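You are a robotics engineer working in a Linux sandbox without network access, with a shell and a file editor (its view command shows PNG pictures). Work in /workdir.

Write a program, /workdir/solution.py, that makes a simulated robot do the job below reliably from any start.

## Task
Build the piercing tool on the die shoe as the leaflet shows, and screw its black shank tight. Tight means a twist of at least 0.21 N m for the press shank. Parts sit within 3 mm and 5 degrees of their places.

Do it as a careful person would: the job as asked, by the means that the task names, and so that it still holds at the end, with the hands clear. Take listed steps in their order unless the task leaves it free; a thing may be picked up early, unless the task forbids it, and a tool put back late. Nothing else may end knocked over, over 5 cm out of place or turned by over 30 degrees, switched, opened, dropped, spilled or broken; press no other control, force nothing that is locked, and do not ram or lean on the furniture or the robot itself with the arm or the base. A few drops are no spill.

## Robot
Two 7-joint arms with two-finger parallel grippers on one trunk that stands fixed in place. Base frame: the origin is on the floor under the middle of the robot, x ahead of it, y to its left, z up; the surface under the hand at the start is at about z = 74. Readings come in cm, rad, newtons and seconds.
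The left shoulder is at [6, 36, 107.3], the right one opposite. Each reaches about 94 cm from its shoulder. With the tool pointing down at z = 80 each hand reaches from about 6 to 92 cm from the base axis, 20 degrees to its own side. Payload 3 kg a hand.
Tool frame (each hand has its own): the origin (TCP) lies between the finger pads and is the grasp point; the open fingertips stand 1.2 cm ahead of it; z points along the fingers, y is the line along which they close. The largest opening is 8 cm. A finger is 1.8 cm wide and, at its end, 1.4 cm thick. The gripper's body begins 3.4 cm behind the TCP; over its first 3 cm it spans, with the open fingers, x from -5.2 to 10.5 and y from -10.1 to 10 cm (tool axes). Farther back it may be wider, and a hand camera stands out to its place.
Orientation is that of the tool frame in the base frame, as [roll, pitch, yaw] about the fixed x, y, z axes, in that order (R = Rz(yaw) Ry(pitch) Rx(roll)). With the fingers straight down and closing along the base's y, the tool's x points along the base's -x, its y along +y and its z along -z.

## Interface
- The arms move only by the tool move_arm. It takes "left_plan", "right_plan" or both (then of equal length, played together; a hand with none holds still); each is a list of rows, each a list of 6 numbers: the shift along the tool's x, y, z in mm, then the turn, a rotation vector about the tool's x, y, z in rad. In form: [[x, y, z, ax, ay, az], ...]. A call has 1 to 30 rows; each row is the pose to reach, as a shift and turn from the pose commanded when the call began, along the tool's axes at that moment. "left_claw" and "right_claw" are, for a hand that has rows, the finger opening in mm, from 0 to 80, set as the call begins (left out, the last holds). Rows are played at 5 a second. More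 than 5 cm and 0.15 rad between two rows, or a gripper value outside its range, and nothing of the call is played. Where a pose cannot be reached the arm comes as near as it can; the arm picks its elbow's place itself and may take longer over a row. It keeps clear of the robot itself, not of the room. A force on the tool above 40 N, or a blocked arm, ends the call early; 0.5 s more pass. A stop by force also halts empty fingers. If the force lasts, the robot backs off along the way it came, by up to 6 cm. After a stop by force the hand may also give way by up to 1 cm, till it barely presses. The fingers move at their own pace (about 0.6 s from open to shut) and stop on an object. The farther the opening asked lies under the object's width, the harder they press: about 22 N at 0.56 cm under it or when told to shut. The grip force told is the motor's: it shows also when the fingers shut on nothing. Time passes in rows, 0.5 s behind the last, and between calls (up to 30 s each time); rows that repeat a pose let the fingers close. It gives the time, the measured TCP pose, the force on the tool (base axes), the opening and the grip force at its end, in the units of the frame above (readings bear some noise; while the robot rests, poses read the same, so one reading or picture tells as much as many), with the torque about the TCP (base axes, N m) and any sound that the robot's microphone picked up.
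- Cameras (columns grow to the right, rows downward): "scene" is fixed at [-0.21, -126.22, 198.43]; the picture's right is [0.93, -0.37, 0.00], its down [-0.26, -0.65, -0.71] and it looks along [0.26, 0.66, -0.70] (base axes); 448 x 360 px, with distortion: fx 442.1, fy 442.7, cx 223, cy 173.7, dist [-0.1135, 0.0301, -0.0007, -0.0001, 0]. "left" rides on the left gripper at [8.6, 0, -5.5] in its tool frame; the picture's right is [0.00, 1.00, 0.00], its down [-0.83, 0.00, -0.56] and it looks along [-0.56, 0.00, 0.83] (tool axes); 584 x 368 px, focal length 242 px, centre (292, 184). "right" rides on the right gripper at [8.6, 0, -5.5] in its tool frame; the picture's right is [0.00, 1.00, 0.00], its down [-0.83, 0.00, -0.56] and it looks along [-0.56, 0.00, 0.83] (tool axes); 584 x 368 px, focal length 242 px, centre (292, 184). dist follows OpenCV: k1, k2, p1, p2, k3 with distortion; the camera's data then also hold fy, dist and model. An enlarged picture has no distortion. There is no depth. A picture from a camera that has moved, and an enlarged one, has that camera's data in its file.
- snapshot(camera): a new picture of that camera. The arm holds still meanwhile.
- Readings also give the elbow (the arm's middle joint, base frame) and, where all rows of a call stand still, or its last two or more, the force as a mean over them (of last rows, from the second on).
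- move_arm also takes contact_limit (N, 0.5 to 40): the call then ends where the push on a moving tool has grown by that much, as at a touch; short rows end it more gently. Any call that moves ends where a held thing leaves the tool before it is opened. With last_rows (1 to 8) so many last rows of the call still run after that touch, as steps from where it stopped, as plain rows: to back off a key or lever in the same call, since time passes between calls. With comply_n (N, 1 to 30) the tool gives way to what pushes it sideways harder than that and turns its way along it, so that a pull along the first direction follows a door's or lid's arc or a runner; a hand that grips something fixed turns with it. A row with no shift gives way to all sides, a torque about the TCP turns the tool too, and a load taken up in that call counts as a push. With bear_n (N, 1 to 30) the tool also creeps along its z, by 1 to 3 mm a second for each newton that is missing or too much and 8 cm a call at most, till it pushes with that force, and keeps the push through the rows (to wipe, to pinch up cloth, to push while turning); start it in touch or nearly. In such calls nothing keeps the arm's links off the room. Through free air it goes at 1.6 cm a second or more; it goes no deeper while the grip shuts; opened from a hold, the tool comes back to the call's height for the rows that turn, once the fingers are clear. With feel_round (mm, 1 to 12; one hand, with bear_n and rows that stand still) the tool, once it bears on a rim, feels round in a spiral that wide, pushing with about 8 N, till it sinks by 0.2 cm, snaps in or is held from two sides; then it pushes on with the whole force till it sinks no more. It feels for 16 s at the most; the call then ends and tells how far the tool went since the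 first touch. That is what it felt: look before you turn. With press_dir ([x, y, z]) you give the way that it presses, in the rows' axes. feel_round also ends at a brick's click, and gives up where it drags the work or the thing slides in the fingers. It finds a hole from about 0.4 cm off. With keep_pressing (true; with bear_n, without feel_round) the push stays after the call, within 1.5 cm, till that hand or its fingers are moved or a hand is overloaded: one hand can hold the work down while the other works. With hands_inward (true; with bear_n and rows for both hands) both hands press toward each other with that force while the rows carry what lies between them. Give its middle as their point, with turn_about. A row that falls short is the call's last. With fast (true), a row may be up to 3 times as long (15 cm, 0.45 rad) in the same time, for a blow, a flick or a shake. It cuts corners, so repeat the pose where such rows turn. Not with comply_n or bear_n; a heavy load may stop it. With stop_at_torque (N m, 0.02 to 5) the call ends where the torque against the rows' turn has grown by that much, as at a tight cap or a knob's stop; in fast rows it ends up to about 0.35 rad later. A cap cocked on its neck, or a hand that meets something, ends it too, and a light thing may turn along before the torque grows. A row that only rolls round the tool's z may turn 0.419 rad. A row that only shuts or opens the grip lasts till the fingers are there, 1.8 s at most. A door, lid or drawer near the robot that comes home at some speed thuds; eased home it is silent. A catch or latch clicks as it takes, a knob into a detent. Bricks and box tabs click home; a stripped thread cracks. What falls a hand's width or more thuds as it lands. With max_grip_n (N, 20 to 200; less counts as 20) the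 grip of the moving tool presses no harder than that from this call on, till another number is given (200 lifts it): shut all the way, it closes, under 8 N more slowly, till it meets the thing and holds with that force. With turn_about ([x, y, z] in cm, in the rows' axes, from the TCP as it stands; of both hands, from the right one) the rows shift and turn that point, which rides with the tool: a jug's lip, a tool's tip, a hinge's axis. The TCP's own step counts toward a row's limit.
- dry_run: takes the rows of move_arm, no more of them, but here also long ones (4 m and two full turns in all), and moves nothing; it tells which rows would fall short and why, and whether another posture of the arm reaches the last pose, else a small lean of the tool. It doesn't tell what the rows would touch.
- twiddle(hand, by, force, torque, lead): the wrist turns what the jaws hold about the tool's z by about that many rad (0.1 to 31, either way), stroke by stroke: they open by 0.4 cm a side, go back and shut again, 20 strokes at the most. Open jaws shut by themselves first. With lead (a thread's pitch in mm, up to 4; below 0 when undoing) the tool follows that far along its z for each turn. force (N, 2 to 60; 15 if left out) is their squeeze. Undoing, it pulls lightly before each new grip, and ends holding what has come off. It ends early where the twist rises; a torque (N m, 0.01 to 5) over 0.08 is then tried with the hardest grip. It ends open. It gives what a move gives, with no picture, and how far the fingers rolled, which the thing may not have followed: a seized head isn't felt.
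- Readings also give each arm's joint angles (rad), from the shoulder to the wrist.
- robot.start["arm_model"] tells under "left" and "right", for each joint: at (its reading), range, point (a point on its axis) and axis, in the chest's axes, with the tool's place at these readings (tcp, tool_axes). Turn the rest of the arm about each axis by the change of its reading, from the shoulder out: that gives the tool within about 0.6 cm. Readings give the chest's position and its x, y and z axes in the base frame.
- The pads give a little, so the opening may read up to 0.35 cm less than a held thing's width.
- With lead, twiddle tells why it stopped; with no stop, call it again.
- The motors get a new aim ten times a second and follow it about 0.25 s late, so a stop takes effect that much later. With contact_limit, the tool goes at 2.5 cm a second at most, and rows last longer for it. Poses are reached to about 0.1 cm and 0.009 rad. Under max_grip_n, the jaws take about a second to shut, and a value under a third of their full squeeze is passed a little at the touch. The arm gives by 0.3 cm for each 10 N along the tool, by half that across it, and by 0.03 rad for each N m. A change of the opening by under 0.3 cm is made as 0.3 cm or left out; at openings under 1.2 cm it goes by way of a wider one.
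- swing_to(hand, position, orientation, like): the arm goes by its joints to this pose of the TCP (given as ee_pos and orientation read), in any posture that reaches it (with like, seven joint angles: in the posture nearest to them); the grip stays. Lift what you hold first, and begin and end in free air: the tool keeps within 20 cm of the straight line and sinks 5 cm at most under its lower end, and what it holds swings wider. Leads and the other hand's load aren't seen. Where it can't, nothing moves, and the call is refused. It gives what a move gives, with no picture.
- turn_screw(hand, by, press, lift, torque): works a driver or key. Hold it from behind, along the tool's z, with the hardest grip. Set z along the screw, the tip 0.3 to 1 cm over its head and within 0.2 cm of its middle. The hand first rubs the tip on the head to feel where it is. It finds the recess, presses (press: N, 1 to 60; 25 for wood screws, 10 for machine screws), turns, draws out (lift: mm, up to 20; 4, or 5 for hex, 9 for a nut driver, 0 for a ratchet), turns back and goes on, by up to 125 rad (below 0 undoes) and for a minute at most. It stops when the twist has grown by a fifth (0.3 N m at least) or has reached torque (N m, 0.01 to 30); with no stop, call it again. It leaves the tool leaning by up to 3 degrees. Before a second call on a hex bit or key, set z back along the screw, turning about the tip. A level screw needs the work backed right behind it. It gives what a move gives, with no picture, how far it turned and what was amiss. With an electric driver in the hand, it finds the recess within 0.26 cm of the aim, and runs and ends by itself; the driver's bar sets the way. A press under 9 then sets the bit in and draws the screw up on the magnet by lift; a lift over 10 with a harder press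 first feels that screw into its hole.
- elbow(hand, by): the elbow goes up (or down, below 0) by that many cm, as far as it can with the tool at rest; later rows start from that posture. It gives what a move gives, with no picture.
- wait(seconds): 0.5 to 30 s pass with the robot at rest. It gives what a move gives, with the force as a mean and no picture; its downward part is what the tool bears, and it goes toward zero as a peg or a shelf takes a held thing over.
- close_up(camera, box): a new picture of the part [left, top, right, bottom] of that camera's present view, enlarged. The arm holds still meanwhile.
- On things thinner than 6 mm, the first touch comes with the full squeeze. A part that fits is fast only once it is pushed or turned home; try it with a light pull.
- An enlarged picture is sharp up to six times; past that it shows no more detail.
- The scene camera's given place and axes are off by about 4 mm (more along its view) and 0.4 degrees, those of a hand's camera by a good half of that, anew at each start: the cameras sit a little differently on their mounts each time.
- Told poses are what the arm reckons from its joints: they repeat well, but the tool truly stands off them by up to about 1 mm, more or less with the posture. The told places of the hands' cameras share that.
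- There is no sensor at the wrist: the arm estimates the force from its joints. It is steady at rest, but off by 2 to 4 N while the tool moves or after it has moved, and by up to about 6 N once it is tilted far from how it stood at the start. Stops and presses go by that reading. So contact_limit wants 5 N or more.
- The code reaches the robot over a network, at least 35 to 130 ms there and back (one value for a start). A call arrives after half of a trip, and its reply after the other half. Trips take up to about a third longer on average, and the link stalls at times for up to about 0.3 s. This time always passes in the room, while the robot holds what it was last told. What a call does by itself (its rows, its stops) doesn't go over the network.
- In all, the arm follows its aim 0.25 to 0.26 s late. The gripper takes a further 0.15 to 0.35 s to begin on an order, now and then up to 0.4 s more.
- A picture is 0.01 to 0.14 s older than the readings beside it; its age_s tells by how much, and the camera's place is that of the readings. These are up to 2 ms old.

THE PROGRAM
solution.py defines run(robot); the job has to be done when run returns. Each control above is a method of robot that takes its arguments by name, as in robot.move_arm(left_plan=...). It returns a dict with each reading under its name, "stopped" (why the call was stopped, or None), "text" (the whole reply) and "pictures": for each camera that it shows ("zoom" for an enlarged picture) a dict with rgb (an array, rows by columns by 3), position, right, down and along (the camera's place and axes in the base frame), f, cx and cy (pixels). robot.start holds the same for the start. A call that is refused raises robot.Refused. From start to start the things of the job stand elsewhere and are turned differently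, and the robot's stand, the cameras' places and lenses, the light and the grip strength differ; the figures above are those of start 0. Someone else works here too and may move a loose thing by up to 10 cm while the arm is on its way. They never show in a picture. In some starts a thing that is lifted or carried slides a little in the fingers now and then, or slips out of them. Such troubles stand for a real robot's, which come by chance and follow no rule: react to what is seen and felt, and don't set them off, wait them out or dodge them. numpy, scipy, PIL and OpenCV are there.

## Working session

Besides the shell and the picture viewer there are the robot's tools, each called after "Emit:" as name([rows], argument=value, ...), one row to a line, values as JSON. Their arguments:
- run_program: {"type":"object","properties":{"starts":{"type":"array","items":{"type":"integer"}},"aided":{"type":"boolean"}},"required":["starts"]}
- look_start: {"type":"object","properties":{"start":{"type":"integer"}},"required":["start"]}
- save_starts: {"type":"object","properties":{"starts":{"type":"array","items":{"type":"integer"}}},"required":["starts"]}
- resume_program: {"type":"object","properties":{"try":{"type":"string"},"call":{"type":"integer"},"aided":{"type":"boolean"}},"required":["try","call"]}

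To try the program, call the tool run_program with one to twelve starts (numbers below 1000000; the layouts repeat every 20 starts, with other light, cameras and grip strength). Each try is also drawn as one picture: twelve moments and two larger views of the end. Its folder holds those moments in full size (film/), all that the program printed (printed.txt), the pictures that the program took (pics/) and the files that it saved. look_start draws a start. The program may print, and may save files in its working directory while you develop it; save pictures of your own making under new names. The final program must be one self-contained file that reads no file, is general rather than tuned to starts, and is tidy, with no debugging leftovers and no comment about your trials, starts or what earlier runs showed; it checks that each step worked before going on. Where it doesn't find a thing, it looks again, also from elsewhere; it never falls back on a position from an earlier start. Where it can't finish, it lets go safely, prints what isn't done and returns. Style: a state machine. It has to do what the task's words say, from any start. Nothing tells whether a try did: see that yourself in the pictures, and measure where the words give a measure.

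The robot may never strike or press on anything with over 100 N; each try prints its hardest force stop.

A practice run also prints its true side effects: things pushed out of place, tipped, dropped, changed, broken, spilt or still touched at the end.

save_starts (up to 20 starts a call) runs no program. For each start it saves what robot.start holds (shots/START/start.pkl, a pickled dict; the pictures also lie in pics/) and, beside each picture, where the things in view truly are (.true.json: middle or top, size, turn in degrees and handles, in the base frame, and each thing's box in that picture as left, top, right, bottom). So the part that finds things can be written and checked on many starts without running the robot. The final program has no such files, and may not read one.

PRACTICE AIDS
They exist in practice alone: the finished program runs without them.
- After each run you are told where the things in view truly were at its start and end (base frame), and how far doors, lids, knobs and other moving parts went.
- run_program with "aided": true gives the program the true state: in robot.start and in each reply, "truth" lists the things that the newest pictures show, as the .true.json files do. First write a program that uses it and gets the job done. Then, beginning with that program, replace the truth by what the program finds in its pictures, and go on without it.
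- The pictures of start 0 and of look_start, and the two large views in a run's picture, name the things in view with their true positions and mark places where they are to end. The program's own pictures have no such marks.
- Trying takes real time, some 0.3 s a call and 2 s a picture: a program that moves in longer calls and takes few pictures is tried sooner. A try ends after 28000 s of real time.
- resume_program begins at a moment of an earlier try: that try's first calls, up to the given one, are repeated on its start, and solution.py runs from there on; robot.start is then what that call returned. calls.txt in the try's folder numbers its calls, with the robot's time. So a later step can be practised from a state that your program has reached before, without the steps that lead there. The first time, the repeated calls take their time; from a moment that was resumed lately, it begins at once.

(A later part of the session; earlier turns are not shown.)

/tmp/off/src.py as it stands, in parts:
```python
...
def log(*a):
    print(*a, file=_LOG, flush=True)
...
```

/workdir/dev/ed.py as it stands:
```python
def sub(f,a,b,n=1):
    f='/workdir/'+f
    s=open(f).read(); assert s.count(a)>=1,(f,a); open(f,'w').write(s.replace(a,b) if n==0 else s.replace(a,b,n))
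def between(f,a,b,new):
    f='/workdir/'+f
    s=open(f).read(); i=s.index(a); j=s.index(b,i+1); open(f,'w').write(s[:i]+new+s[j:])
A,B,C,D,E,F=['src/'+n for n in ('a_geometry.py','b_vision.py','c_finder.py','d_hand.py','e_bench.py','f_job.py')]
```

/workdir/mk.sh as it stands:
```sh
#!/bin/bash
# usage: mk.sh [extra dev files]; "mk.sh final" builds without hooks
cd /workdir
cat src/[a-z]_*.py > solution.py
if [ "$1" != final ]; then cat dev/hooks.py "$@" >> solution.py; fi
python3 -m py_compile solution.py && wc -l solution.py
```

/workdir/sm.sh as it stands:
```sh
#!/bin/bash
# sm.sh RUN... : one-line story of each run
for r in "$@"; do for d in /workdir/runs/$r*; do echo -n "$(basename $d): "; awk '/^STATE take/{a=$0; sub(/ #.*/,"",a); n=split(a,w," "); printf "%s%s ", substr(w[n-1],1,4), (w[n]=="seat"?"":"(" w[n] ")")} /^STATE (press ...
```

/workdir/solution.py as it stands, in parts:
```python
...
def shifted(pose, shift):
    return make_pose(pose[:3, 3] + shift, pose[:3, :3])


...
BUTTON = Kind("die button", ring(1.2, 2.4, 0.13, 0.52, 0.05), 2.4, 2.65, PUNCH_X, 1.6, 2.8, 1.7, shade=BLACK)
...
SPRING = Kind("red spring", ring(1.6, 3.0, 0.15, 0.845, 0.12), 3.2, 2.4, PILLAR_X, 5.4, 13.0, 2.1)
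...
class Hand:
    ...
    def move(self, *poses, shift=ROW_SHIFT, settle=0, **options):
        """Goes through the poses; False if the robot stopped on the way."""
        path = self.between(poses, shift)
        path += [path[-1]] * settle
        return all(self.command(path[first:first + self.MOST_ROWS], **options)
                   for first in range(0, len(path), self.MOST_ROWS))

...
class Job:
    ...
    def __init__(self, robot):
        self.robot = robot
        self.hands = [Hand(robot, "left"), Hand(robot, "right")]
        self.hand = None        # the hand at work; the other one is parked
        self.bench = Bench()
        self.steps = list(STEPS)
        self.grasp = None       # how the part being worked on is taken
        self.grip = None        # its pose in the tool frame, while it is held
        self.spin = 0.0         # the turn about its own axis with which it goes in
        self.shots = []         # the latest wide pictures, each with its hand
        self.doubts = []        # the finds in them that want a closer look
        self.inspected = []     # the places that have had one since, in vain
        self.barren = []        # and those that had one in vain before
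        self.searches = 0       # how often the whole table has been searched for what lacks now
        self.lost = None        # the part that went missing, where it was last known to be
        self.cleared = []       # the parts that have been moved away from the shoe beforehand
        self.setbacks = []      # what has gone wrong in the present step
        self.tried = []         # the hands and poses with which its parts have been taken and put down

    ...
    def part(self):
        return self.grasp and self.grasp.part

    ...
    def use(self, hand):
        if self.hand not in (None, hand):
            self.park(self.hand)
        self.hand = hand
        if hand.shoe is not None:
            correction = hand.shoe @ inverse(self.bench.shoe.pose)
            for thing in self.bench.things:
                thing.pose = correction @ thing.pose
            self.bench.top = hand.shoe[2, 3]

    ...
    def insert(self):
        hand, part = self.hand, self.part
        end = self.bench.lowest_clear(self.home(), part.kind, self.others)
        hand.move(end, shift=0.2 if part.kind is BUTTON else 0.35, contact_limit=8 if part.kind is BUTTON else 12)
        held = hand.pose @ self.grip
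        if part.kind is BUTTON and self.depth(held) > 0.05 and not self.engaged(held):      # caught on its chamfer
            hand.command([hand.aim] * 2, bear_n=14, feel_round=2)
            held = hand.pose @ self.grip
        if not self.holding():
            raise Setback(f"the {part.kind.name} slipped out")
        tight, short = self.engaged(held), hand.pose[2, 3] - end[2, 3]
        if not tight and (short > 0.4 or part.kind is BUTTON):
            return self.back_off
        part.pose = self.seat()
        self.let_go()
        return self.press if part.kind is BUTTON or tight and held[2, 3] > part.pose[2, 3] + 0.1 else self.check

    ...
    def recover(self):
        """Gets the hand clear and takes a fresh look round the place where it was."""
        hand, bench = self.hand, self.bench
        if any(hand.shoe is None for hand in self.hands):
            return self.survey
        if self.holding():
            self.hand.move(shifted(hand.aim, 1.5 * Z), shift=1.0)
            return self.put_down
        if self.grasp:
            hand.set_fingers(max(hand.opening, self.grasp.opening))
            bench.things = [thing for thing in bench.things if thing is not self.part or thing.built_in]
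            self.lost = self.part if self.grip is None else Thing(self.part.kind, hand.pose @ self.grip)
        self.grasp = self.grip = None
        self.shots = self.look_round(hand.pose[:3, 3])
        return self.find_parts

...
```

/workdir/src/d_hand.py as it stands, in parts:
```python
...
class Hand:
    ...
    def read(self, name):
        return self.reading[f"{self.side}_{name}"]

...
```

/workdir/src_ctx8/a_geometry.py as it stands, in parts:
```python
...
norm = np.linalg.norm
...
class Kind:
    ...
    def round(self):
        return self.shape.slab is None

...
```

View /workdir/runs/048_start117/film.png

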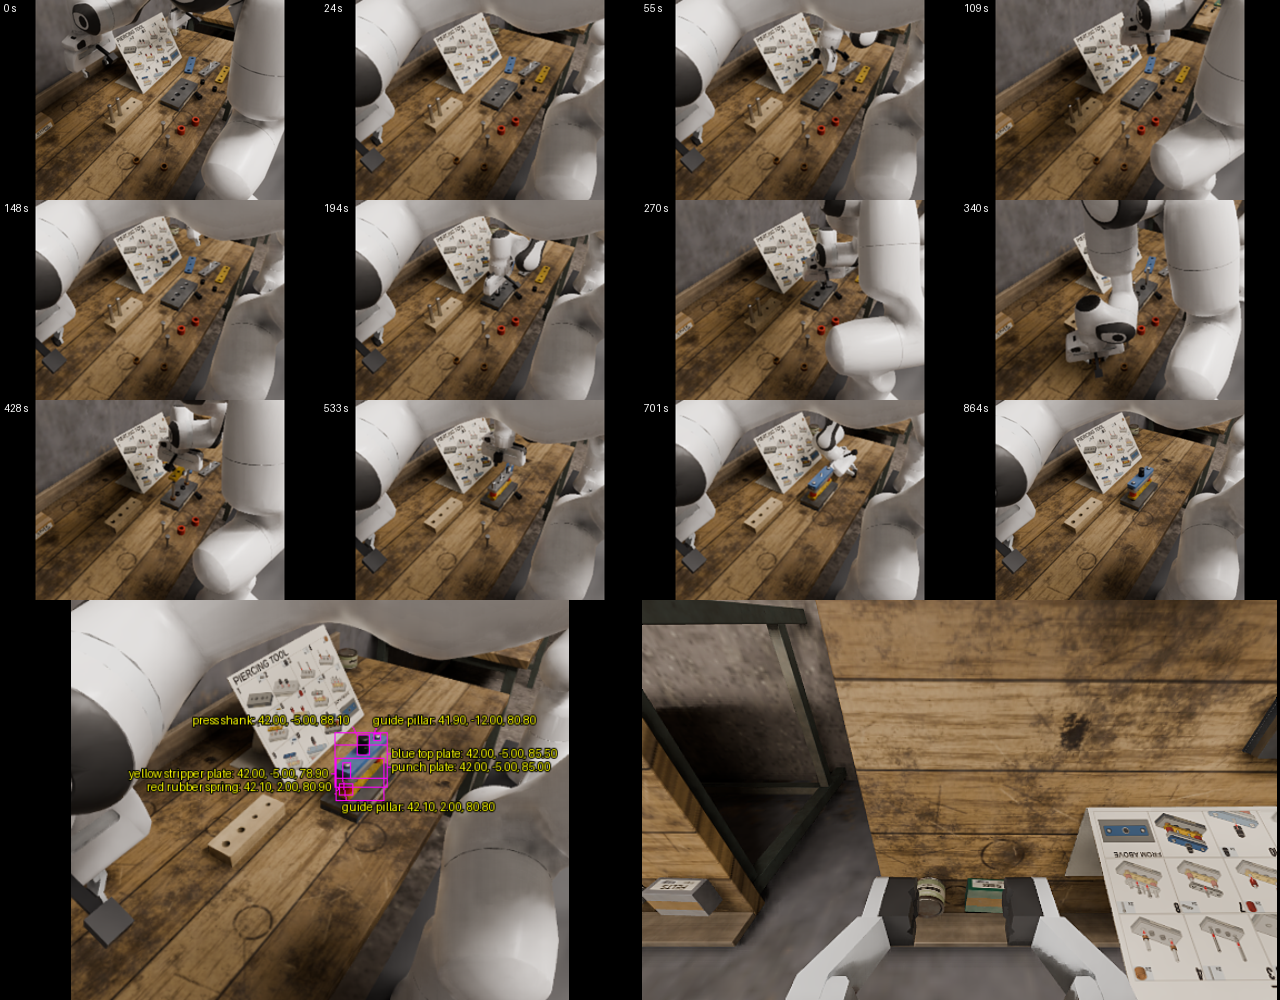

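```bash
cd /workdir && python3 - <<'EOF'
import re, glob, numpy as np
rows = []
for f in sorted(glob.glob('runs/04[78]_*/log.txt')):
    L = open(f).read().split('\n')
    for i, l in enumerate(L):
        if l.startswith('  GRIP'):
            st = [x for x in L[:i] if x.startswith('STATE')][-1]
            nx = [x.split()[1] for x in L[i:] if x.startswith('STATE')][:2]
            v = [np.array(x.split(), float) for x in re.findall(r'\[([^\]]*)\]', l)]
            rows.append((f.split('/')[1], ' '.join(st.split()[1:-4]), v[0] - v[1], v[2], nx))
print(len(rows))
for r in rows:
    if np.linalg.norm(r[2]) > 0.2 or 'back_off' in r[4]: print(r[0], r[1], r[2].round(2), r[3], r[4])
EOF
```

```text
296
047_start100 line_up yellow stripper plate seat #234 [ 0.06 -0.01  0.42] [0.11 0.46 0.45] ['insert', 'check']
047_start100 line_up red spring seat #254 [-0.09 -0.02  0.05] [ 0.13 -0.1   0.02] ['insert', 'back_off']
047_start101 line_up red spring seat #254 [-0.22  0.03  0.15] [ 0.04 -0.64  0.  ] ['insert', 'check']
047_start101 line_up red spring seat #276 [-0.26  0.01  0.14] [ 0.37 -1.3   0.01] ['insert', 'back_off']
047_start101 line_up red spring seat #281 [ 0.2  -0.01 -0.12] [0.4  0.44 0.01] ['insert', 'check']
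047_start103 line_up red spring seat #275 [-0.15 -0.02  0.06] [ 0.02 -0.46  0.01] ['insert', 'back_off']
047_start103 line_up red spring seat #301 [-0.02 -0.01  0.02] [-0.25 -0.04 -0.  ] ['insert', 'back_off']
047_start104 line_up die button seat #531 [-0.18  0.01  0.19] [ 0.63  3.09 -0.01] ['insert', 'press']
047_start104 line_up red spring seat #986 [-0.14  0.03  0.09] [ 0.02 -0.81  0.  ] ['insert', 'back_off']
047_start104 line_up red spring seat #1010 [-0.05  0.03  0.  ] [-0.05  0.21 -0.01] ['insert', 'back_off']
047_start104 line_up blue top plate seat #1098 [0.05 0.03 0.25] [-0.23 -0.08 -0.01] ['insert', 'check']
047_start105 line_up red spring seat #280 [ 0.01 -0.    0.08] [0.26 0.17 0.02] ['insert', 'back_off']
047_start106 line_up red spring seat #294 [-0.27 -0.01  0.12] [ 0.08 -1.62  0.01] ['insert', 'check']
047_start107 line_up red spring seat #253 [0.   0.05 0.02] [-0.05  0.19  0.01] ['insert', 'back_off']
047_start107 line_up red spring seat #280 [-0.04 -0.    0.04] [ 0.01 -0.06  0.03] ['insert', 'back_off']
047_start107 line_up punch plate seat #308 [0.01 0.04 0.39] [ 0.07  0.45 -0.16] ['insert', 'check']
047_start107 line_up blue top plate seat #448 [-0.01  0.04  0.23] [-0.14  0.26  0.34] ['insert', 'check']
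047_start109 line_up red spring seat #314 [0.03 0.01 0.08] [0.05 0.16 0.02] ['insert', 'back_off']
048_start110 line_up red spring seat #277 [-0.37 -0.    0.2 ] [-0.12 -1.94 -0.01] ['insert', 'check']
048_start111 line_up die button seat #127 [-0.29  0.    0.18] [ 0.1  -2.06 -0.  ] ['insert', 'press']
048_start111 line_up red spring seat #286 [-0.33  0.03  0.12] [ 0.02 -1.51 -0.02] ['insert', 'back_off']
048_start111 line_up red spring seat #291 [ 0.24  0.   -0.14] [-0.15  0.78 -0.  ] ['insert', 'check']
048_start112 line_up guide pillar seat #186 [-0.02 -0.01  2.26] [-0.25  0.8   0.03] ['carry', 'line_up']
048_start112 line_up yellow stripper plate seat #272 [ 0.03 -0.04  0.29] [-0.03  0.9  -0.11] ['insert', 'check']
048_start113 line_up red spring seat #265 [0.07 0.04 0.  ] [0.16 0.1  0.03] ['insert', 'back_off']
048_start118 line_up red spring seat #270 [-0.05  0.    0.02] [-0.13 -0.1  -0.01] ['insert', 'back_off']
```

```bash
cd /workdir && for f in runs/04[78]_*/log.txt; do grep -A2 "STATE insert red spring" $f | grep -v "^--" | awk -v f=$(echo $f | cut -c6-17) '/^STATE insert/{getline a; getline b; sub(/.*p\[/,"",a); sub(/T\[[^]]*\]/,"",a); sub(/a\[[^]]*\]/,"",a); print f, substr(a,1,95), "|", substr(b,1,16)}'; done | awk '{$1=$1};1' | cut -c1-130
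```

```text
047_start100 41.94 -7.95 88.96] F[0.7 1. 0. ] o3.12 g22.8 el133 stopped in row 5 (left hand): contact | STATE back_off r
047_start100 42.01 -7.95 83.82] F[ 1. -0.2 0.4] o3.16 g21.5 el130 | #264 431s l
047_start100 41.88 -21.99 83.85] F[ 0. -0.4 -0.4] o3.16 g22.2 el138 | #286 473s r
047_start101 46.86 11.99 83.83] F[0.1 2.3 0.6] o3.19 g18.3 el136 | #259 405s l
047_start101 46.79 -1.93 89.14] F[ 1.1 -1.1 2.4] o3.13 g20.6 el136 stopped in row 6 (right hand): contact | STATE back_off r
047_start101 46.94 -2.04 83.89] F[ 2.1 -0.4 0.9] o3.17 g18.0 el134 | #286 448s r
047_start102 47.07 7.02 83.86] F[ 1.8 -2.1 4.2] o3.08 g20.0 el135 | #258 415s l
047_start102 46.98 -6.97 83.71] F[-0.2 -2.1 2.9] o3.16 g19.2 el131 | #277 442s l
047_start103 41.93 -12.02 89. ] F[ 1.9 -0.1 0.6] o3.16 g23.6 el139 stopped in row 5 (right hand): cont | STATE back_off r
047_start103 41.95 -12.03 83.9 ] F[1.7 0.9 0. ] o3.18 g21.3 el137 | #285 434s r
047_start103 41.99 2. 89. ] F[1.2 1.4 1.4] o2.86 g18.7 el136 stopped in row 4 (right hand): contact | STATE back_off r
047_start103 42.01 1.85 83.85] F[0.1 1.3 0.8] o3.08 g19.5 el134 | #311 473s r
047_start104 41.81 2.06 89.11] F[ 2.3 -0.9 0. ] o3.11 g23.2 el136 stopped in row 5 (right hand): contact | STATE back_off r
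047_start104 41.88 1.99 83.76] F[ 2.4 -1.8 1.4] o3.11 g22.0 el134 | #996 2453s
047_start104 42.01 -11.96 89.03] F[ 0.4 -1.1 -1.4] o3.07 g26.6 el139 stopped in row 5 (right hand): cont | STATE back_off r
047_start104 41.96 -12.06 83.83] F[ 1.1 -1.2 0.9] o3.11 g22.5 el137 | #1020 2487s
047_start105 51.86 1.95 83.84] F[-0.1 -0.8 0.9] o3.17 g23.7 el132 | #266 440s l
047_start105 52.07 -12.03 89.01] F[0.1 1.3 0. ] o3.06 g22.8 el129 stopped in row 5 (left hand): contact | STATE back_off r
047_start105 51.96 -12.06 83.8 ] F[0.3 0.1 1.4] o3.09 g24.2 el127 | #290 469s l
047_start106 51.89 1.94 83.71] F[1.1 0.4 0.7] o3.13 g21.5 el132 | #280 508s l
047_start106 51.75 -11.99 83.76] F[ 4.4 -0.7 3.3] o3.17 g21.1 el127 | #299 536s l
047_start107 47.13 12.01 89.14] F[ 1.3 -0.4 2.3] o3.01 g23.6 el131 stopped in row 5 (right hand): contact | STATE back_off r
047_start107 47.07 11.97 83.91] F[-0.4 0.2 1.8] o3.09 g18.4 el129 | #263 424s r
047_start107 46.96 -1.95 89.09] F[ 0.3 -0.2 -0.8] o3.01 g23.5 el135 stopped in row 5 (left hand): contact | STATE back_off r
047_start107 46.89 -1.99 83.86] F[-0.8 -0.3 0. ] o3.07 g19.5 el133 | #290 467s l
047_start108 56.97 -3.03 83.91] F[-0.4 1. 0.3] o3.1 g22.9 el129 | #263 439s l
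047_start108 56.94 -17.02 83.89] F[ 2.3 -0.1 -1.7] o3.17 g24.2 el133 | #285 479s r
047_start109 61.96 1.96 89.07] F[0. 0.9 3.1] o3.0 g24.5 el130 stopped in row 6 (left hand): contact | STATE back_off r
047_start109 62.04 1.98 83.88] F[1.2 1.2 0.9] o3.07 g21.3 el128 | #324 550s l
047_start109 61.96 -12.05 83.87] F[-0.6 0.9 1. ] o3.09 g20.9 el121 | #343 576s l
048_start110 46.85 1.98 84.02] F[ 2.6 3. -2.2] o3.19 g17.2 el134 | #282 471s l
048_start110 47. -12.03 83.85] F[-0.7 2. -2.3] o3.08 g18.9 el129 | #301 500s l
048_start111 41.95 -8. 83.9 ] F[ 0.3 0.3 -0.4] o3.16 g21.5 el133 | #269 438s l
048_start111 41.72 -22.07 88.97] F[ 0.3 -1.1 -0.2] o3.14 g24.0 el140 stopped in row 5 (right hand): cont | STATE back_off r
048_start111 41.99 -22.05 83.86] F[0.1 0.3 0.3] o3.19 g22.6 el138 | #296 484s r
048_start112 41.92 -7.93 83.74] F[ 0.9 -0.6 0. ] o3.08 g22.5 el136 | #297 543s r
048_start112 41.93 -21.96 83.78] F[-0.4 -2.3 0.7] o3.08 g22.9 el138 | #316 573s r
048_start113 57.21 -3.01 89.01] F[-1.3 -0.2 0.5] o3.06 g24.2 el132 stopped in row 5 (right hand): contact | STATE back_off r
048_start113 57.11 -3.01 83.94] F[-1.9 -0.1 1.3] o3.09 g24.8 el130 | #275 460s r
048_start113 57.02 -17.02 83.91] F[-1. 0. 2.1] o3.09 g24.7 el133 | #294 490s r
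048_start114 52.13 2.05 83.88] F[-0.4 1.3 1.6] o3.11 g25.5 el132 | #276 444s l
048_start114 52.07 -11.95 83.85] F[0.3 1. 0. ] o3.08 g25.4 el127 | #295 470s l
048_start115 42.06 7.01 83.87] F[-1.1 0. 1.9] o3.09 g18.8 el136 | #267 402s l
048_start115 41.98 -7.03 83.84] F[0.7 1. 0.5] o3.16 g18.3 el132 | #299 446s l
048_start116 41.99 -7.96 83.87] F[0.4 1.2 0.6] o3.13 g22.7 el118 | #274 451s r
048_start116 41.98 -22.04 83.74] F[ 2.3 -1.5 -1.7] o3.1 g21.5 el126 | #295 487s l
048_start117 42.05 2.04 83.97] F[-0.8 -0.2 -1.8] o3.08 g18.1 el135 | #266 465s l
048_start117 42. -11.97 83.82] F[-1.5 0.9 1. ] o3.14 g18.2 el137 | #287 504s r
048_start118 41.92 2.02 83.78] F[-2.3 -0.8 0.1] o3.09 g22.8 el136 | #256 405s l
048_start118 41.97 -12.02 88.98] F[-0.3 -1.1 -1.9] o3.09 g28.6 el133 stopped in row 5 (left hand): conta | STATE back_off r
048_start118 42.02 -11.92 83.7 ] F[-1.9 -0.4 1.2] o3.13 g22.8 el131 | #280 437s l
048_start119 47.04 7. 83.98] F[-0.9 -0.1 -2.7] o3.06 g19.1 el135 | #272 446s l
048_start119 47.05 -7.02 83.94] F[-1.3 -0.3 -1.1] o3.16 g17.2 el131 | #291 472s l
```

```bash
cd /workdir && python3 - <<'EOF'
import sys; sys.path.insert(0, 'dev')
from ed import *
sub(F, "        self.hand = None        # the hand at work; the other one is parked\n", "        self.hand = self.hands[0]       # the hand at work; the other one is parked\n")
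sub(F, "        if self.hand not in (None, hand):\n", "        if hand is not self.hand:\n")
sub(F, "            self.hand.move(shifted(hand.aim, 1.5 * Z), shift=1.0)\n", "            hand.move(shifted(hand.aim, 1.5 * Z), shift=1.0)\n")
sub(F, "        if any(hand.shoe is None for hand in self.hands):\n", "        if any(other.shoe is None for other in self.hands):\n")
sub(F, "        hand.move(end, shift=0.2 if part.kind is BUTTON else 0.35, contact_limit=8 if part.kind is BUTTON else 12)\n",
 "        push = {BUTTON: 8, SPRING: 18}.get(part.kind, 12)       # the pillar has to widen a squeezed spring\n"
 "        hand.move(end, shift=0.2 if part.kind is BUTTON else 0.35, contact_limit=push)\n")
EOF
./mk.sh && python3 -m pyflakes solution.py 2>/dev/null | head
```

```text
2014 solution.py
```

Emit:
run_program(starts=[120,121,122,123,124,125,126,127,128,129])

```text
start 120: the program ran to its end; ended at 847 s after 457 calls; force stops 0; side effects: none; picture: runs/049_start120/film.png
truly, at the start (base frame, cm): guide pillar middle [45.6, 15.7, 80.8], turned -124.0 degrees; die button middle [23.7, 17.6, 75.2], turned 143.0 degrees; bronze pillar collar middle [25.9, -16.8, 74.8], turned 118.0 degrees; red rubber spring middle [55.8, 16.8, 75.5], turned 99.0 degrees; piercing punch middle [31.0, -6.5, 77.1], turned -14.0 degrees; guide pillar middle [42.9, 11.7, 80.8], turned -124.0 degrees; die button middle [60.0, 2.1, 75.2], turned -27.0 degrees; bronze pillar collar middle [37.4, 29.7, 74.8], turned -125.0 degrees; red rubber spring middle [26.9, 7.6, 75.5], turned -51.0 degrees; piercing punch middle [52.1, 27.1, 77.1], turned 173.0 degrees; yellow stripper plate middle [56.0, -10.5, 74.5], turned 107.0 degrees; punch plate middle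 [35.8, -40.0, 76.6], turned -71.0 degrees; blue top plate middle [54.7, -43.8, 74.6], turned 174.0 degrees; press shank middle [31.4, -18.2, 75.4], turned -101.0 degrees; leaflet middle [75.9, -7.1, 87.3], turned -87.0 degrees; die shoe middle [42.0, -15.0, 75.4], turned -90.0 degrees
truly, at the end (base frame, cm): guide pillar middle [41.9, -22.0, 80.8], turned 135.0 degrees; red rubber spring middle [42.0, -7.9, 80.9], turned 141.0 degrees; guide pillar middle [42.1, -8.0, 80.8], turned 150.0 degrees; die button middle [42.0, -12.2, 76.8], turned 3.0 degrees; bronze pillar collar middle [42.0, -22.0, 77.6], turned -80.0 degrees; red rubber spring middle [41.9, -22.0, 80.9], turned -158.0 degrees; piercing punch middle [41.9, -17.7, 81.7], turned 134.0 degrees; yellow stripper plate middle [42.0, -15.0, 78.9], turned 90.0 degrees; punch plate middle [42.0, -15.0, 85.0], turned -91.0 degrees; blue top plate middle [41.9, -14.9, 85.5], turned -91.0 degrees; press shank middle [42.0, -15.0, 88.1], turned 147.0 degrees

start 121: the program ran to its end; ended at 774 s after 437 calls; force stops 1, the hardest at 40 N; side effects: none; picture: runs/049_start121/film.png
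truly, at the start (base frame, cm): guide pillar middle [59.1, 38.6, 80.8], turned -95.0 degrees; die button middle [38.6, 9.1, 75.2], turned 3.0 degrees; bronze pillar collar middle [42.6, 22.7, 74.8], turned -50.0 degrees; red rubber spring middle [67.9, 29.7, 75.5], turned -161.0 degrees; piercing punch middle [42.2, 33.9, 77.1], turned -88.0 degrees; guide pillar middle [58.6, 33.8, 80.8], turned -95.0 degrees; die button middle [34.1, 11.6, 75.2], turned 19.0 degrees; bronze pillar collar middle [32.3, 21.4, 74.8], turned -89.0 degrees; red rubber spring middle [34.5, 30.4, 75.5], turned 134.0 degrees; piercing punch middle [40.5, 44.7, 77.1], turned 66.0 degrees; yellow stripper plate middle [33.9, -14.7, 74.5], turned 70.0 degrees; punch plate middle [44.0, -23.0, 76.6], turned -94.0 degrees; blue top plate middle [58.6, -30.9, 74.6], turned -148.0 degrees; press shank middle [57.1, -10.1, 75.4], turned -59.0 degrees; die shoe middle [47.0, 5.0, 75.4], turned -90.0 degrees; pillar block middle [58.4, 31.4, 75.7], turned -95.0 degrees
truly, at the end (base frame, cm): guide pillar middle [46.9, -2.1, 80.8], turned -60.0 degrees; die button middle [47.0, 2.2, 76.8], turned -42.0 degrees; bronze pillar collar middle [47.0, 12.0, 77.6], turned 11.0 degrees; red rubber spring middle [47.1, 11.9, 80.9], turned -147.0 degrees; piercing punch middle [47.1, 7.7, 81.7], turned -120.0 degrees; guide pillar middle [47.1, 11.9, 80.8], turned -30.0 degrees; die button middle [47.0, 7.8, 76.8], turned 79.0 degrees; red rubber spring middle [46.9, -2.1, 80.9], turned 58.0 degrees; piercing punch middle [46.9, 2.1, 81.7], turned 19.0 degrees; yellow stripper plate middle [47.0, 4.9, 78.9], turned 89.0 degrees; punch plate middle [47.0, 4.9, 85.0], turned -92.0 degrees; blue top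 plate middle [47.0, 4.9, 85.5], turned -92.0 degrees; press shank middle [47.0, 4.9, 88.1], turned -62.0 degrees

start 122: the program ran to its end; ended at 994 s after 549 calls; force stops 2, the hardest at 40 N; side effects: none; picture: runs/049_start122/film.png
truly, at the start (base frame, cm): guide pillar middle [61.1, 32.0, 80.8], turned -88.0 degrees; die button middle [34.2, 28.4, 75.2], turned 28.0 degrees; bronze pillar collar middle [36.1, 5.0, 74.8], turned -49.0 degrees; red rubber spring middle [49.1, 19.4, 75.5], turned -140.0 degrees; piercing punch middle [58.3, 5.0, 77.1], turned -117.0 degrees; guide pillar middle [61.2, 27.2, 80.8], turned -88.0 degrees; die button middle [47.4, 33.9, 75.2], turned -85.0 degrees; bronze pillar collar middle [54.3, 34.6, 74.8], turned -83.0 degrees; red rubber spring middle [46.2, 27.8, 75.5], turned -129.0 degrees; piercing punch middle [40.0, 20.8, 77.1], turned -164.0 degrees; yellow stripper plate middle [34.1, -26.1, 74.5], turned 104.0 degrees; punch plate middle [44.6, -22.0, 76.6], turned -77.0 degrees; blue top plate middle [52.5, -25.0, 74.6], turned -90.0 degrees; press shank middle [60.5, -30.5, 75.4], turned 58.0 degrees; leaflet middle [76.9, 2.6, 87.3], turned -91.0 degrees; pillar block middle [61.3, 24.8, 75.7], turned -88.0 degrees
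truly, at the end (base frame, cm): guide pillar middle [46.9, -7.0, 80.8], turned -48.0 degrees; red rubber spring middle [47.1, 7.0, 80.9], turned -78.0 degrees; piercing punch middle [46.9, -2.7, 81.7], turned -147.0 degrees; guide pillar middle [47.0, 7.0, 80.8], turned -30.0 degrees; die button middle [47.0, -2.8, 76.8], turned -70.0 degrees; bronze pillar collar middle [47.0, 7.0, 77.6], turned -69.0 degrees; red rubber spring middle [46.9, -7.0, 80.9], turned -55.0 degrees; piercing punch middle [47.0, 2.9, 81.7], turned -165.0 degrees; yellow stripper plate middle [47.0, 0.0, 78.9], turned 89.0 degrees; punch plate middle [46.9, 0.1, 85.0], turned -91.0 degrees; blue top plate middle [46.9, 0.1, 85.5], turned -91.0 degrees; press shank middle [46.9, 0.1, 88.1], turned 55.0 degrees

start 123: the program ran to its end; ended at 866 s after 458 calls; force stops 0; side effects: none; picture: runs/049_start123/film.png
truly, at the start (base frame, cm): guide pillar middle [56.7, 32.6, 80.8], turned -100.0 degrees; die button middle [28.2, -12.0, 75.2], turned -94.0 degrees; bronze pillar collar middle [54.1, 1.8, 74.8], turned 149.0 degrees; red rubber spring middle [31.5, 6.2, 75.5], turned -45.0 degrees; piercing punch middle [47.7, 10.6, 77.1], turned 60.0 degrees; guide pillar middle [55.9, 27.9, 80.8], turned -100.0 degrees; die button middle [30.4, -1.9, 75.2], turned 127.0 degrees; bronze pillar collar middle [36.6, 25.6, 74.8], turned -15.0 degrees; red rubber spring middle [30.2, 13.4, 75.5], turned 94.0 degrees; piercing punch middle [39.6, 12.5, 77.1], turned 115.0 degrees; yellow stripper plate middle [29.5, -26.8, 74.5], turned -90.0 degrees; punch plate middle [45.2, -41.8, 76.6], turned 122.0 degrees; blue top plate middle [57.4, -23.3, 74.6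], turned 11.0 degrees; press shank middle [42.8, -21.3, 75.4], turned 80.0 degrees; pillar block middle [55.5, 25.5, 75.7], turned -100.0 degrees; leaflet middle [72.6, 6.1, 87.3], turned -91.0 degrees
truly, at the end (base frame, cm): guide pillar middle [41.9, -12.0, 80.8], turned -47.0 degrees; bronze pillar collar middle [42.0, 2.0, 77.6], turned 179.0 degrees; piercing punch middle [42.1, -2.1, 81.7], turned 43.0 degrees; guide pillar middle [42.1, 2.0, 80.8], turned -30.0 degrees; yellow stripper plate middle [42.0, -4.9, 78.9], turned -91.0 degrees; punch plate middle [42.0, -5.0, 85.0], turned 89.0 degrees; blue top plate middle [42.0, -4.9, 85.5], turned 88.0 degrees; press shank middle [42.0, -5.0, 88.1], turned -77.0 degrees

start 124: the program ran to its end; ended at 933 s after 504 calls; force stops 0; side effects: none; picture: runs/049_start124/film.png
truly, at the start (base frame, cm): guide pillar middle [50.0, 23.7, 80.8], turned -113.0 degrees; die button middle [60.3, 0.7, 75.2], turned -113.0 degrees; bronze pillar collar middle [52.9, 32.9, 74.8], turned 11.0 degrees; red rubber spring middle [26.9, 9.8, 75.5], turned -114.0 degrees; piercing punch middle [28.2, 22.6, 77.1], turned -156.0 degrees; guide pillar middle [48.1, 19.3, 80.8], turned -113.0 degrees; die button middle [58.2, 33.7, 75.2], turned -119.0 degrees; bronze pillar collar middle [58.6, 7.3, 74.8], turned 36.0 degrees; red rubber spring middle [34.9, 33.2, 75.5], turned 21.0 degrees; piercing punch middle [43.9, 30.8, 77.1], turned -19.0 degrees; yellow stripper plate middle [43.0, -29.2, 74.5], turned -82.0 degrees; punch plate middle [54.9, -18.5, 76.6], turned -106.0 degrees; blue top plate middle [60.4, -33.7, 74.6], turned 180.0 degrees; press shank middle [26.5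, -5.5, 75.4], turned -27.0 degrees; leaflet middle [75.1, 0.2, 87.3], turned -92.0 degrees; die shoe middle [42.0, -5.0, 75.4], turned -90.0 degrees
truly, at the end (base frame, cm): guide pillar middle [41.9, -12.0, 80.8], turned -45.0 degrees; die button middle [42.1, -2.2, 76.8], turned -120.0 degrees; bronze pillar collar middle [42.0, -12.0, 77.6], turned 134.0 degrees; red rubber spring middle [42.1, 2.0, 80.9], turned 136.0 degrees; guide pillar middle [42.1, 2.0, 80.8], turned -30.0 degrees; die button middle [42.0, -7.7, 76.8], turned -149.0 degrees; bronze pillar collar middle [42.0, 2.0, 77.6], turned 67.0 degrees; piercing punch middle [41.9, -7.8, 81.7], turned -40.0 degrees; yellow stripper plate middle [42.0, -5.0, 78.9], turned -91.0 degrees; punch plate middle [42.0, -5.0, 85.0], turned -91.0 degrees; blue top plate middle [42.0, -5.0, 85.5], turned -91.0 degrees; press shank middle [42.0, -5.0, 88.1], turned -48.0 degrees

start 125: the program ran to its end; ended at 942 s after 514 calls; force stops 0; side effects: none; picture: runs/049_start125/film.png
truly, at the start (base frame, cm): guide pillar middle [62.8, 30.0, 80.8], turned -92.0 degrees; die button middle [60.5, 40.5, 75.2], turned 143.0 degrees; bronze pillar collar middle [77.1, 27.3, 74.8], turned 156.0 degrees; red rubber spring middle [44.2, 38.2, 75.5], turned 172.0 degrees; piercing punch middle [36.6, 22.0, 77.1], turned -61.0 degrees; guide pillar middle [62.6, 25.2, 80.8], turned -92.0 degrees; die button middle [43.2, -2.8, 75.2], turned -5.0 degrees; bronze pillar collar middle [53.9, 17.7, 74.8], turned -162.0 degrees; red rubber spring middle [53.1, 10.7, 75.5], turned 78.0 degrees; piercing punch middle [47.7, 13.1, 77.1], turned -164.0 degrees; yellow stripper plate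 middle [38.6, -28.9, 74.5], turned 74.0 degrees; punch plate middle [48.2, -29.8, 76.6], turned -98.0 degrees; blue top plate middle [63.0, -29.2, 74.6], turned 131.0 degrees; press shank middle [42.2, -12.8, 75.4], turned -143.0 degrees; die shoe middle [52.0, -5.0, 75.4], turned -90.0 degrees; leaflet middle [85.1, -11.8, 87.3], turned -82.0 degrees
truly, at the end (base frame, cm): guide pillar middle [51.9, -12.0, 80.8], turned -45.0 degrees; die button middle [52.0, -7.8, 76.8], turned 149.0 degrees; bronze pillar collar middle [52.0, 2.0, 77.6], turned -159.0 degrees; red rubber spring middle [52.0, 2.1, 80.9], turned -140.0 degrees; guide pillar middle [52.1, 2.0, 80.8], turned -30.0 degrees; bronze pillar collar middle [52.0, -12.0, 77.6], turned -16.0 degrees; red rubber spring middle [52.0, -12.0, 80.9], turned -166.0 degrees; piercing punch middle [52.0, -7.8, 81.7], turned -165.0 degrees; yellow stripper plate middle [52.0, -5.0, 78.9], turned 90.0 degrees; punch plate middle [52.0, -5.0, 85.0], turned -91.0 degrees; blue top plate middle [52.0, -5.0, 85.5], turned 89.0 degrees; press shank middle [52.0, -5.0, 88.1], turned -159.0 degrees

start 126: the program ran to its end; ended at 869 s after 438 calls; force stops 0; side effects: none; picture: runs/049_start126/film.png
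truly, at the start (base frame, cm): guide pillar middle [60.7, 31.0, 80.8], turned -78.0 degrees; die button middle [64.4, 8.4, 75.2], turned -51.0 degrees; bronze pillar collar middle [68.4, -13.5, 74.8], turned -115.0 degrees; red rubber spring middle [48.0, 28.0, 75.5], turned -19.0 degrees; piercing punch middle [71.1, 15.1, 77.1], turned 55.0 degrees; guide pillar middle [61.7, 26.3, 80.8], turned -78.0 degrees; die button middle [38.8, 14.3, 75.2], turned 150.0 degrees; bronze pillar collar middle [38.3, 29.1, 74.8], turned 81.0 degrees; red rubber spring middle [46.3, 33.9, 75.5], turned 37.0 degrees; piercing punch middle [42.8, 28.5, 77.1], turned -138.0 degrees; yellow stripper plate middle [37.5, -31.8, 74.5], turned -98.0 degrees; punch plate middle [45.0, -32.3, 76.6], turned -92.0 degrees; blue top plate middle [58.8, -38.4, 74.6], turned -170.0 degrees; press shank middle [69.2, 8.5, 75.4], turned -85.0 degrees; die shoe middle [52.0, -5.0, 75.4], turned -90.0 degrees; leaflet middle [83.7, -10.0, 87.3], turned -91.0 degrees
truly, at the end (base frame, cm): guide pillar middle [52.1, 2.0, 80.8], turned -30.0 degrees; die button middle [52.1, -7.8, 76.8], turned -90.0 degrees; red rubber spring middle [52.1, 2.0, 80.9], turned 15.0 degrees; piercing punch middle [52.0, -7.9, 81.7], turned 39.0 degrees; guide pillar middle [52.0, -12.0, 80.8], turned -29.0 degrees; bronze pillar collar middle [52.0, -12.0, 77.6], turned -83.0 degrees; red rubber spring middle [52.0, -12.1, 80.9], turned 10.0 degrees; piercing punch middle [52.0, -2.3, 81.7], turned -154.0 degrees; yellow stripper plate middle [52.0, -5.0, 78.9], turned -90.0 degrees; punch plate middle [52.0, -5.1, 85.0], turned -91.0 degrees; blue top plate middle [52.0, -5.1, 85.5], turned -91.0 degrees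; press shank middle [52.0, -5.1, 88.1], turned -69.0 degrees

start 127: the program ran to its end; ended at 818 s after 461 calls; force stops 0; side effects: none; picture: runs/049_start127/film.png
truly, at the start (base frame, cm): guide pillar middle [58.5, 39.4, 80.8], turned -89.0 degrees; die button middle [48.1, 34.8, 75.2], turned -95.0 degrees; bronze pillar collar middle [40.0, 19.4, 74.8], turned 174.0 degrees; red rubber spring middle [32.8, 28.6, 75.5], turned -130.0 degrees; piercing punch middle [52.1, 19.7, 77.1], turned 81.0 degrees; guide pillar middle [58.6, 34.7, 80.8], turned -89.0 degrees; die button middle [57.4, 50.2, 75.2], turned -2.0 degrees; bronze pillar collar middle [31.7, 15.0, 74.8], turned 75.0 degrees; red rubber spring middle [60.1, 13.8, 75.5], turned 114.0 degrees; piercing punch middle [34.9, 36.9, 77.1], turned -74.0 degrees; yellow stripper plate middle [34.0, 0.4, 74.5], turned -92.0 degrees; punch plate middle [57.6, -20.1, 76.6], turned 89.0 degrees; blue top plate middle [39.2, -28.0, 74.6], turned 130.0 degrees; press shank middle [40.1, -13.6, 75.4], turned 90.0 degrees; leaflet middle [76.3, 14.5, 87.3], turned -84.0 degrees; die shoe middle [47.0, 5.0, 75.4], turned -90.0 degrees
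truly, at the end (base frame, cm): guide pillar middle [46.9, -2.0, 80.8], turned -46.0 degrees; die button middle [47.0, 2.2, 76.8], turned -110.0 degrees; bronze pillar collar middle [47.0, 12.0, 77.6], turned -128.0 degrees; red rubber spring middle [46.9, -2.0, 80.9], turned 125.0 degrees; piercing punch middle [47.1, 7.8, 81.7], turned 79.0 degrees; guide pillar middle [47.1, 12.0, 80.8], turned -29.0 degrees; die button middle [47.0, 7.8, 76.8], turned 24.0 degrees; bronze pillar collar middle [47.0, -2.0, 77.6], turned 166.0 degrees; red rubber spring middle [47.1, 12.0, 80.9], turned 149.0 degrees; piercing punch middle [46.9, 2.2, 81.7], turned -119.0 degrees; yellow stripper plate middle [47.0, 5.0, 78.9], turned -91.0 degrees; punch plate middle [47.0, 5.0, 85.0], turned 89.0 degrees; blue top plate middle [47.0, 5.0, 85.5], turned 89.0 degrees; press shank middle [47.0, 5.0, 88.1], turned 36.0 degrees

start 128: the program ran to its end; ended at 796 s after 428 calls; force stops 0; side effects: none; picture: runs/049_start128/film.png
truly, at the start (base frame, cm): guide pillar middle [68.5, 23.1, 80.8], turned -87.0 degrees; die button middle [44.0, -19.4, 75.2], turned -24.0 degrees; bronze pillar collar middle [72.0, -7.4, 74.8], turned -91.0 degrees; red rubber spring middle [68.9, 32.7, 75.5], turned -3.0 degrees; piercing punch middle [58.9, 12.2, 77.1], turned 39.0 degrees; guide pillar middle [68.8, 18.3, 80.8], turned -87.0 degrees; die button middle [49.6, 24.8, 75.2], turned -11.0 degrees; bronze pillar collar middle [43.8, -9.6, 74.8], turned -26.0 degrees; red rubber spring middle [69.7, 2.5, 75.5], turned -128.0 degrees; piercing punch middle [40.9, 6.7, 77.1], turned 176.0 degrees; yellow stripper plate middle [44.9, -35.4, 74.5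], turned 90.0 degrees; punch plate middle [52.0, -39.5, 76.6], turned -98.0 degrees; blue top plate middle [63.5, -36.0, 74.6], turned -99.0 degrees; press shank middle [73.0, -27.9, 75.4], turned 132.0 degrees; die shoe middle [57.0, -10.0, 75.4], turned -90.0 degrees; pillar block middle [68.9, 15.9, 75.7], turned -87.0 degrees
truly, at the end (base frame, cm): guide pillar middle [57.1, -3.0, 80.8], turned -31.0 degrees; bronze pillar collar middle [57.0, -17.0, 77.6], turned -136.0 degrees; red rubber spring middle [57.1, -2.9, 80.9], turned 42.0 degrees; piercing punch middle [56.9, -12.7, 81.7], turned 22.0 degrees; guide pillar middle [56.9, -16.9, 80.8], turned -31.0 degrees; die button middle [57.1, -12.8, 76.8], turned 0.0 degrees; bronze pillar collar middle [57.0, -3.0, 77.6], turned 79.0 degrees; red rubber spring middle [56.9, -17.0, 80.9], turned 155.0 degrees; yellow stripper plate middle [57.0, -10.0, 78.9], turned 89.0 degrees; punch plate middle [57.0, -9.9, 85.0], turned -92.0 degrees; blue top plate middle [57.0, -9.9, 85.5], turned -92.0 degrees; press shank middle [57.0, -9.9, 88.1], turned 18.0 degrees

start 129: the program ran to its end; ended at 876 s after 474 calls; force stops 0; side effects: none; picture: runs/049_start129/film.png
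truly, at the start (base frame, cm): guide pillar middle [65.8, 27.2, 80.8], turned -81.0 degrees; die button middle [70.4, 1.1, 75.2], turned 80.0 degrees; bronze pillar collar middle [77.1, 4.7, 74.8], turned -131.0 degrees; red rubber spring middle [75.2, 17.7, 75.5], turned -164.0 degrees; piercing punch middle [80.4, 36.8, 77.1], turned 41.0 degrees; guide pillar middle [66.6, 22.5, 80.8], turned -81.0 degrees; die button middle [52.2, 5.2, 75.2], turned 80.0 degrees; bronze pillar collar middle [57.2, 17.3, 74.8], turned 177.0 degrees; red rubber spring middle [48.4, 18.3, 75.5], turned -94.0 degrees; piercing punch middle [49.5, 34.7, 77.1], turned 74.0 degrees; yellow stripper plate middle [51.0, -15.7, 74.5], turned 107.0 degrees; punch plate middle [55.8, -41.1, 76.6], turned 118.0 degrees; blue top plate middle [73.0, -31.8, 74.6], turned 126.0 degrees; press shank middle [54.0, -28.5, 75.4], turned -179.0 degrees; die shoe middle [62.0, -5.0, 75.4], turned -90.0 degrees; pillar block middle [67.0, 20.1, 75.7], turned -81.0 degrees
truly, at the end (base frame, cm): guide pillar middle [62.1, 2.0, 80.8], turned -30.0 degrees; die button middle [62.0, -7.9, 76.8], turned 29.0 degrees; bronze pillar collar middle [62.0, -12.0, 77.6], turned -116.0 degrees; red rubber spring middle [61.9, -12.0, 80.9], turned -167.0 degrees; piercing punch middle [61.9, -7.8, 81.7], turned 9.0 degrees; guide pillar middle [61.9, -12.0, 80.8], turned -31.0 degrees; die button middle [62.0, -2.3, 76.8], turned 119.0 degrees; bronze pillar collar middle [62.0, 2.0, 77.6], turned 176.0 degrees; red rubber spring middle [62.1, 2.0, 80.9], turned -18.0 degrees; piercing punch middle [62.0, -2.2, 81.7], turned 43.0 degrees; yellow stripper plate middle [62.0, -5.0, 78.9], turned 89.0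 degrees; punch plate middle [62.0, -5.0, 85.0], turned 88.0 degrees; blue top plate middle [62.0, -5.0, 85.5], turned 88.0 degrees; press shank middle [62.0, -5.0, 88.1], turned -63.0 degrees
```

```bash
cd /workdir && ./sm.sh 049_start12{0,1,2,3,4,5,6,7,8,9} | cut -c1-330; grep -H "passed its limit" runs/049_*/log.txt | cut -c1-260; cat runs/049_*/printed.txt | head
```

```text
049_start120: i i i butt <press> butt <press> pill pill coll coll plat spri spri plat punc punc [piercing punch slipped out #337] i i punc plat shan(move) shan(stand) shan <finish> 
049_start121: i i butt <press> butt <press> pill pill coll coll [bronze collar slipped out #199] i coll plat spri spri plat [punch plate slipped out #302] i plat punc punc plat shan(stand) shan <finish> 
049_start122: i i i butt <press> butt <press> pill pill coll coll [bronze collar slipped out #208] i coll plat spri spri plat punc punc [piercing punch slipped out #355] i i i punc(move) punc(stand) [piercing punch slipped out #410] i i punc(stand) punc plat shan(move) shan(stand) shan <finish> 
049_start123: i i i butt <press> butt <press> shan(move) pill pill coll coll [bronze collar is not where it was #223] i coll plat spri spri plat punc punc plat shan(move) shan(stand) shan <finish> 
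049_start124: i i i butt <press> butt <press> pill pill coll coll plat [yellow stripper plate slipped out #238] i plat spri spri [red spring is not where it was #293] i spri <back_off> plat punc punc plat shan(move) shan(stand) [press shank slipped out #443] i i shan(stand) shan <finish> 
049_start125: i i i i butt <press> butt <press> pill pill coll coll plat spri spri [red spring slipped out #282] i i spri(move) spri(stand) spri plat punc punc plat [blue top plate is not where it was #422] i plat shan(move) shan(stand) shan <finish> 
049_start126: i i i i butt <press> butt <press> pill pill coll coll plat spri spri plat punc punc plat shan(move) shan(stand) shan <finish> 
049_start127: i i i butt <press> butt <press> pill pill coll coll plat spri spri plat punc punc [arm was stopped on its way #330] i punc [arm was stopped on its way #347] i punc plat shan(move) shan(stand) shan <finish> 
049_start128: i i i butt <press> butt <press> pill pill coll coll plat spri spri plat punc punc plat shan(move) shan(stand) shan <finish> 
049_start129: i i i i butt <press> butt <press> plat(move) [yellow stripper plate is not where it was #169] i pill pill coll coll plat spri spri plat [punch plate slipped out #334] i plat punc punc plat shan(stand) shan <finish> 
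runs/049_start121/log.txt:    #430 737s twiddle r {'hand': 'right', 'by': 31, 'force': 22, 'torque': 0.3, 'lead': 1.5} p[46.89  4.89 89.48] a[1.55 0.4  0.76] F[-2.  -1.3  0.8] T[ 0.04 -0.49 -0.14] o2.48 g6.4 el134 stopped: the force on the tool passed its limi
runs/049_start122/log.txt:    #393 609s  l {'contact_limit': 8} p[44.29 25.09 75.3 ] a[0.39 8.   0.06] F[1.  0.5 0.2] T[-0.01  0.16  0.12] o0.87 g35.9 el133 stopped in row 6 (left hand): the force on the tool passed its limit at 40 N (the readings are from aft
runs/049_start122/log.txt:    #540 925s twiddle l {'hand': 'left', 'by': 31, 'force': 22, 'torque': 0.3, 'lead': 1.5} p[46.77  0.06 89.62] a[-1.58 -0.3   0.56] F[ 2.2 -1.1  1.3] T[-0.06  0.09  0.05] o2.49 g11.2 el136 stopped: the force on the tool passed its l
```

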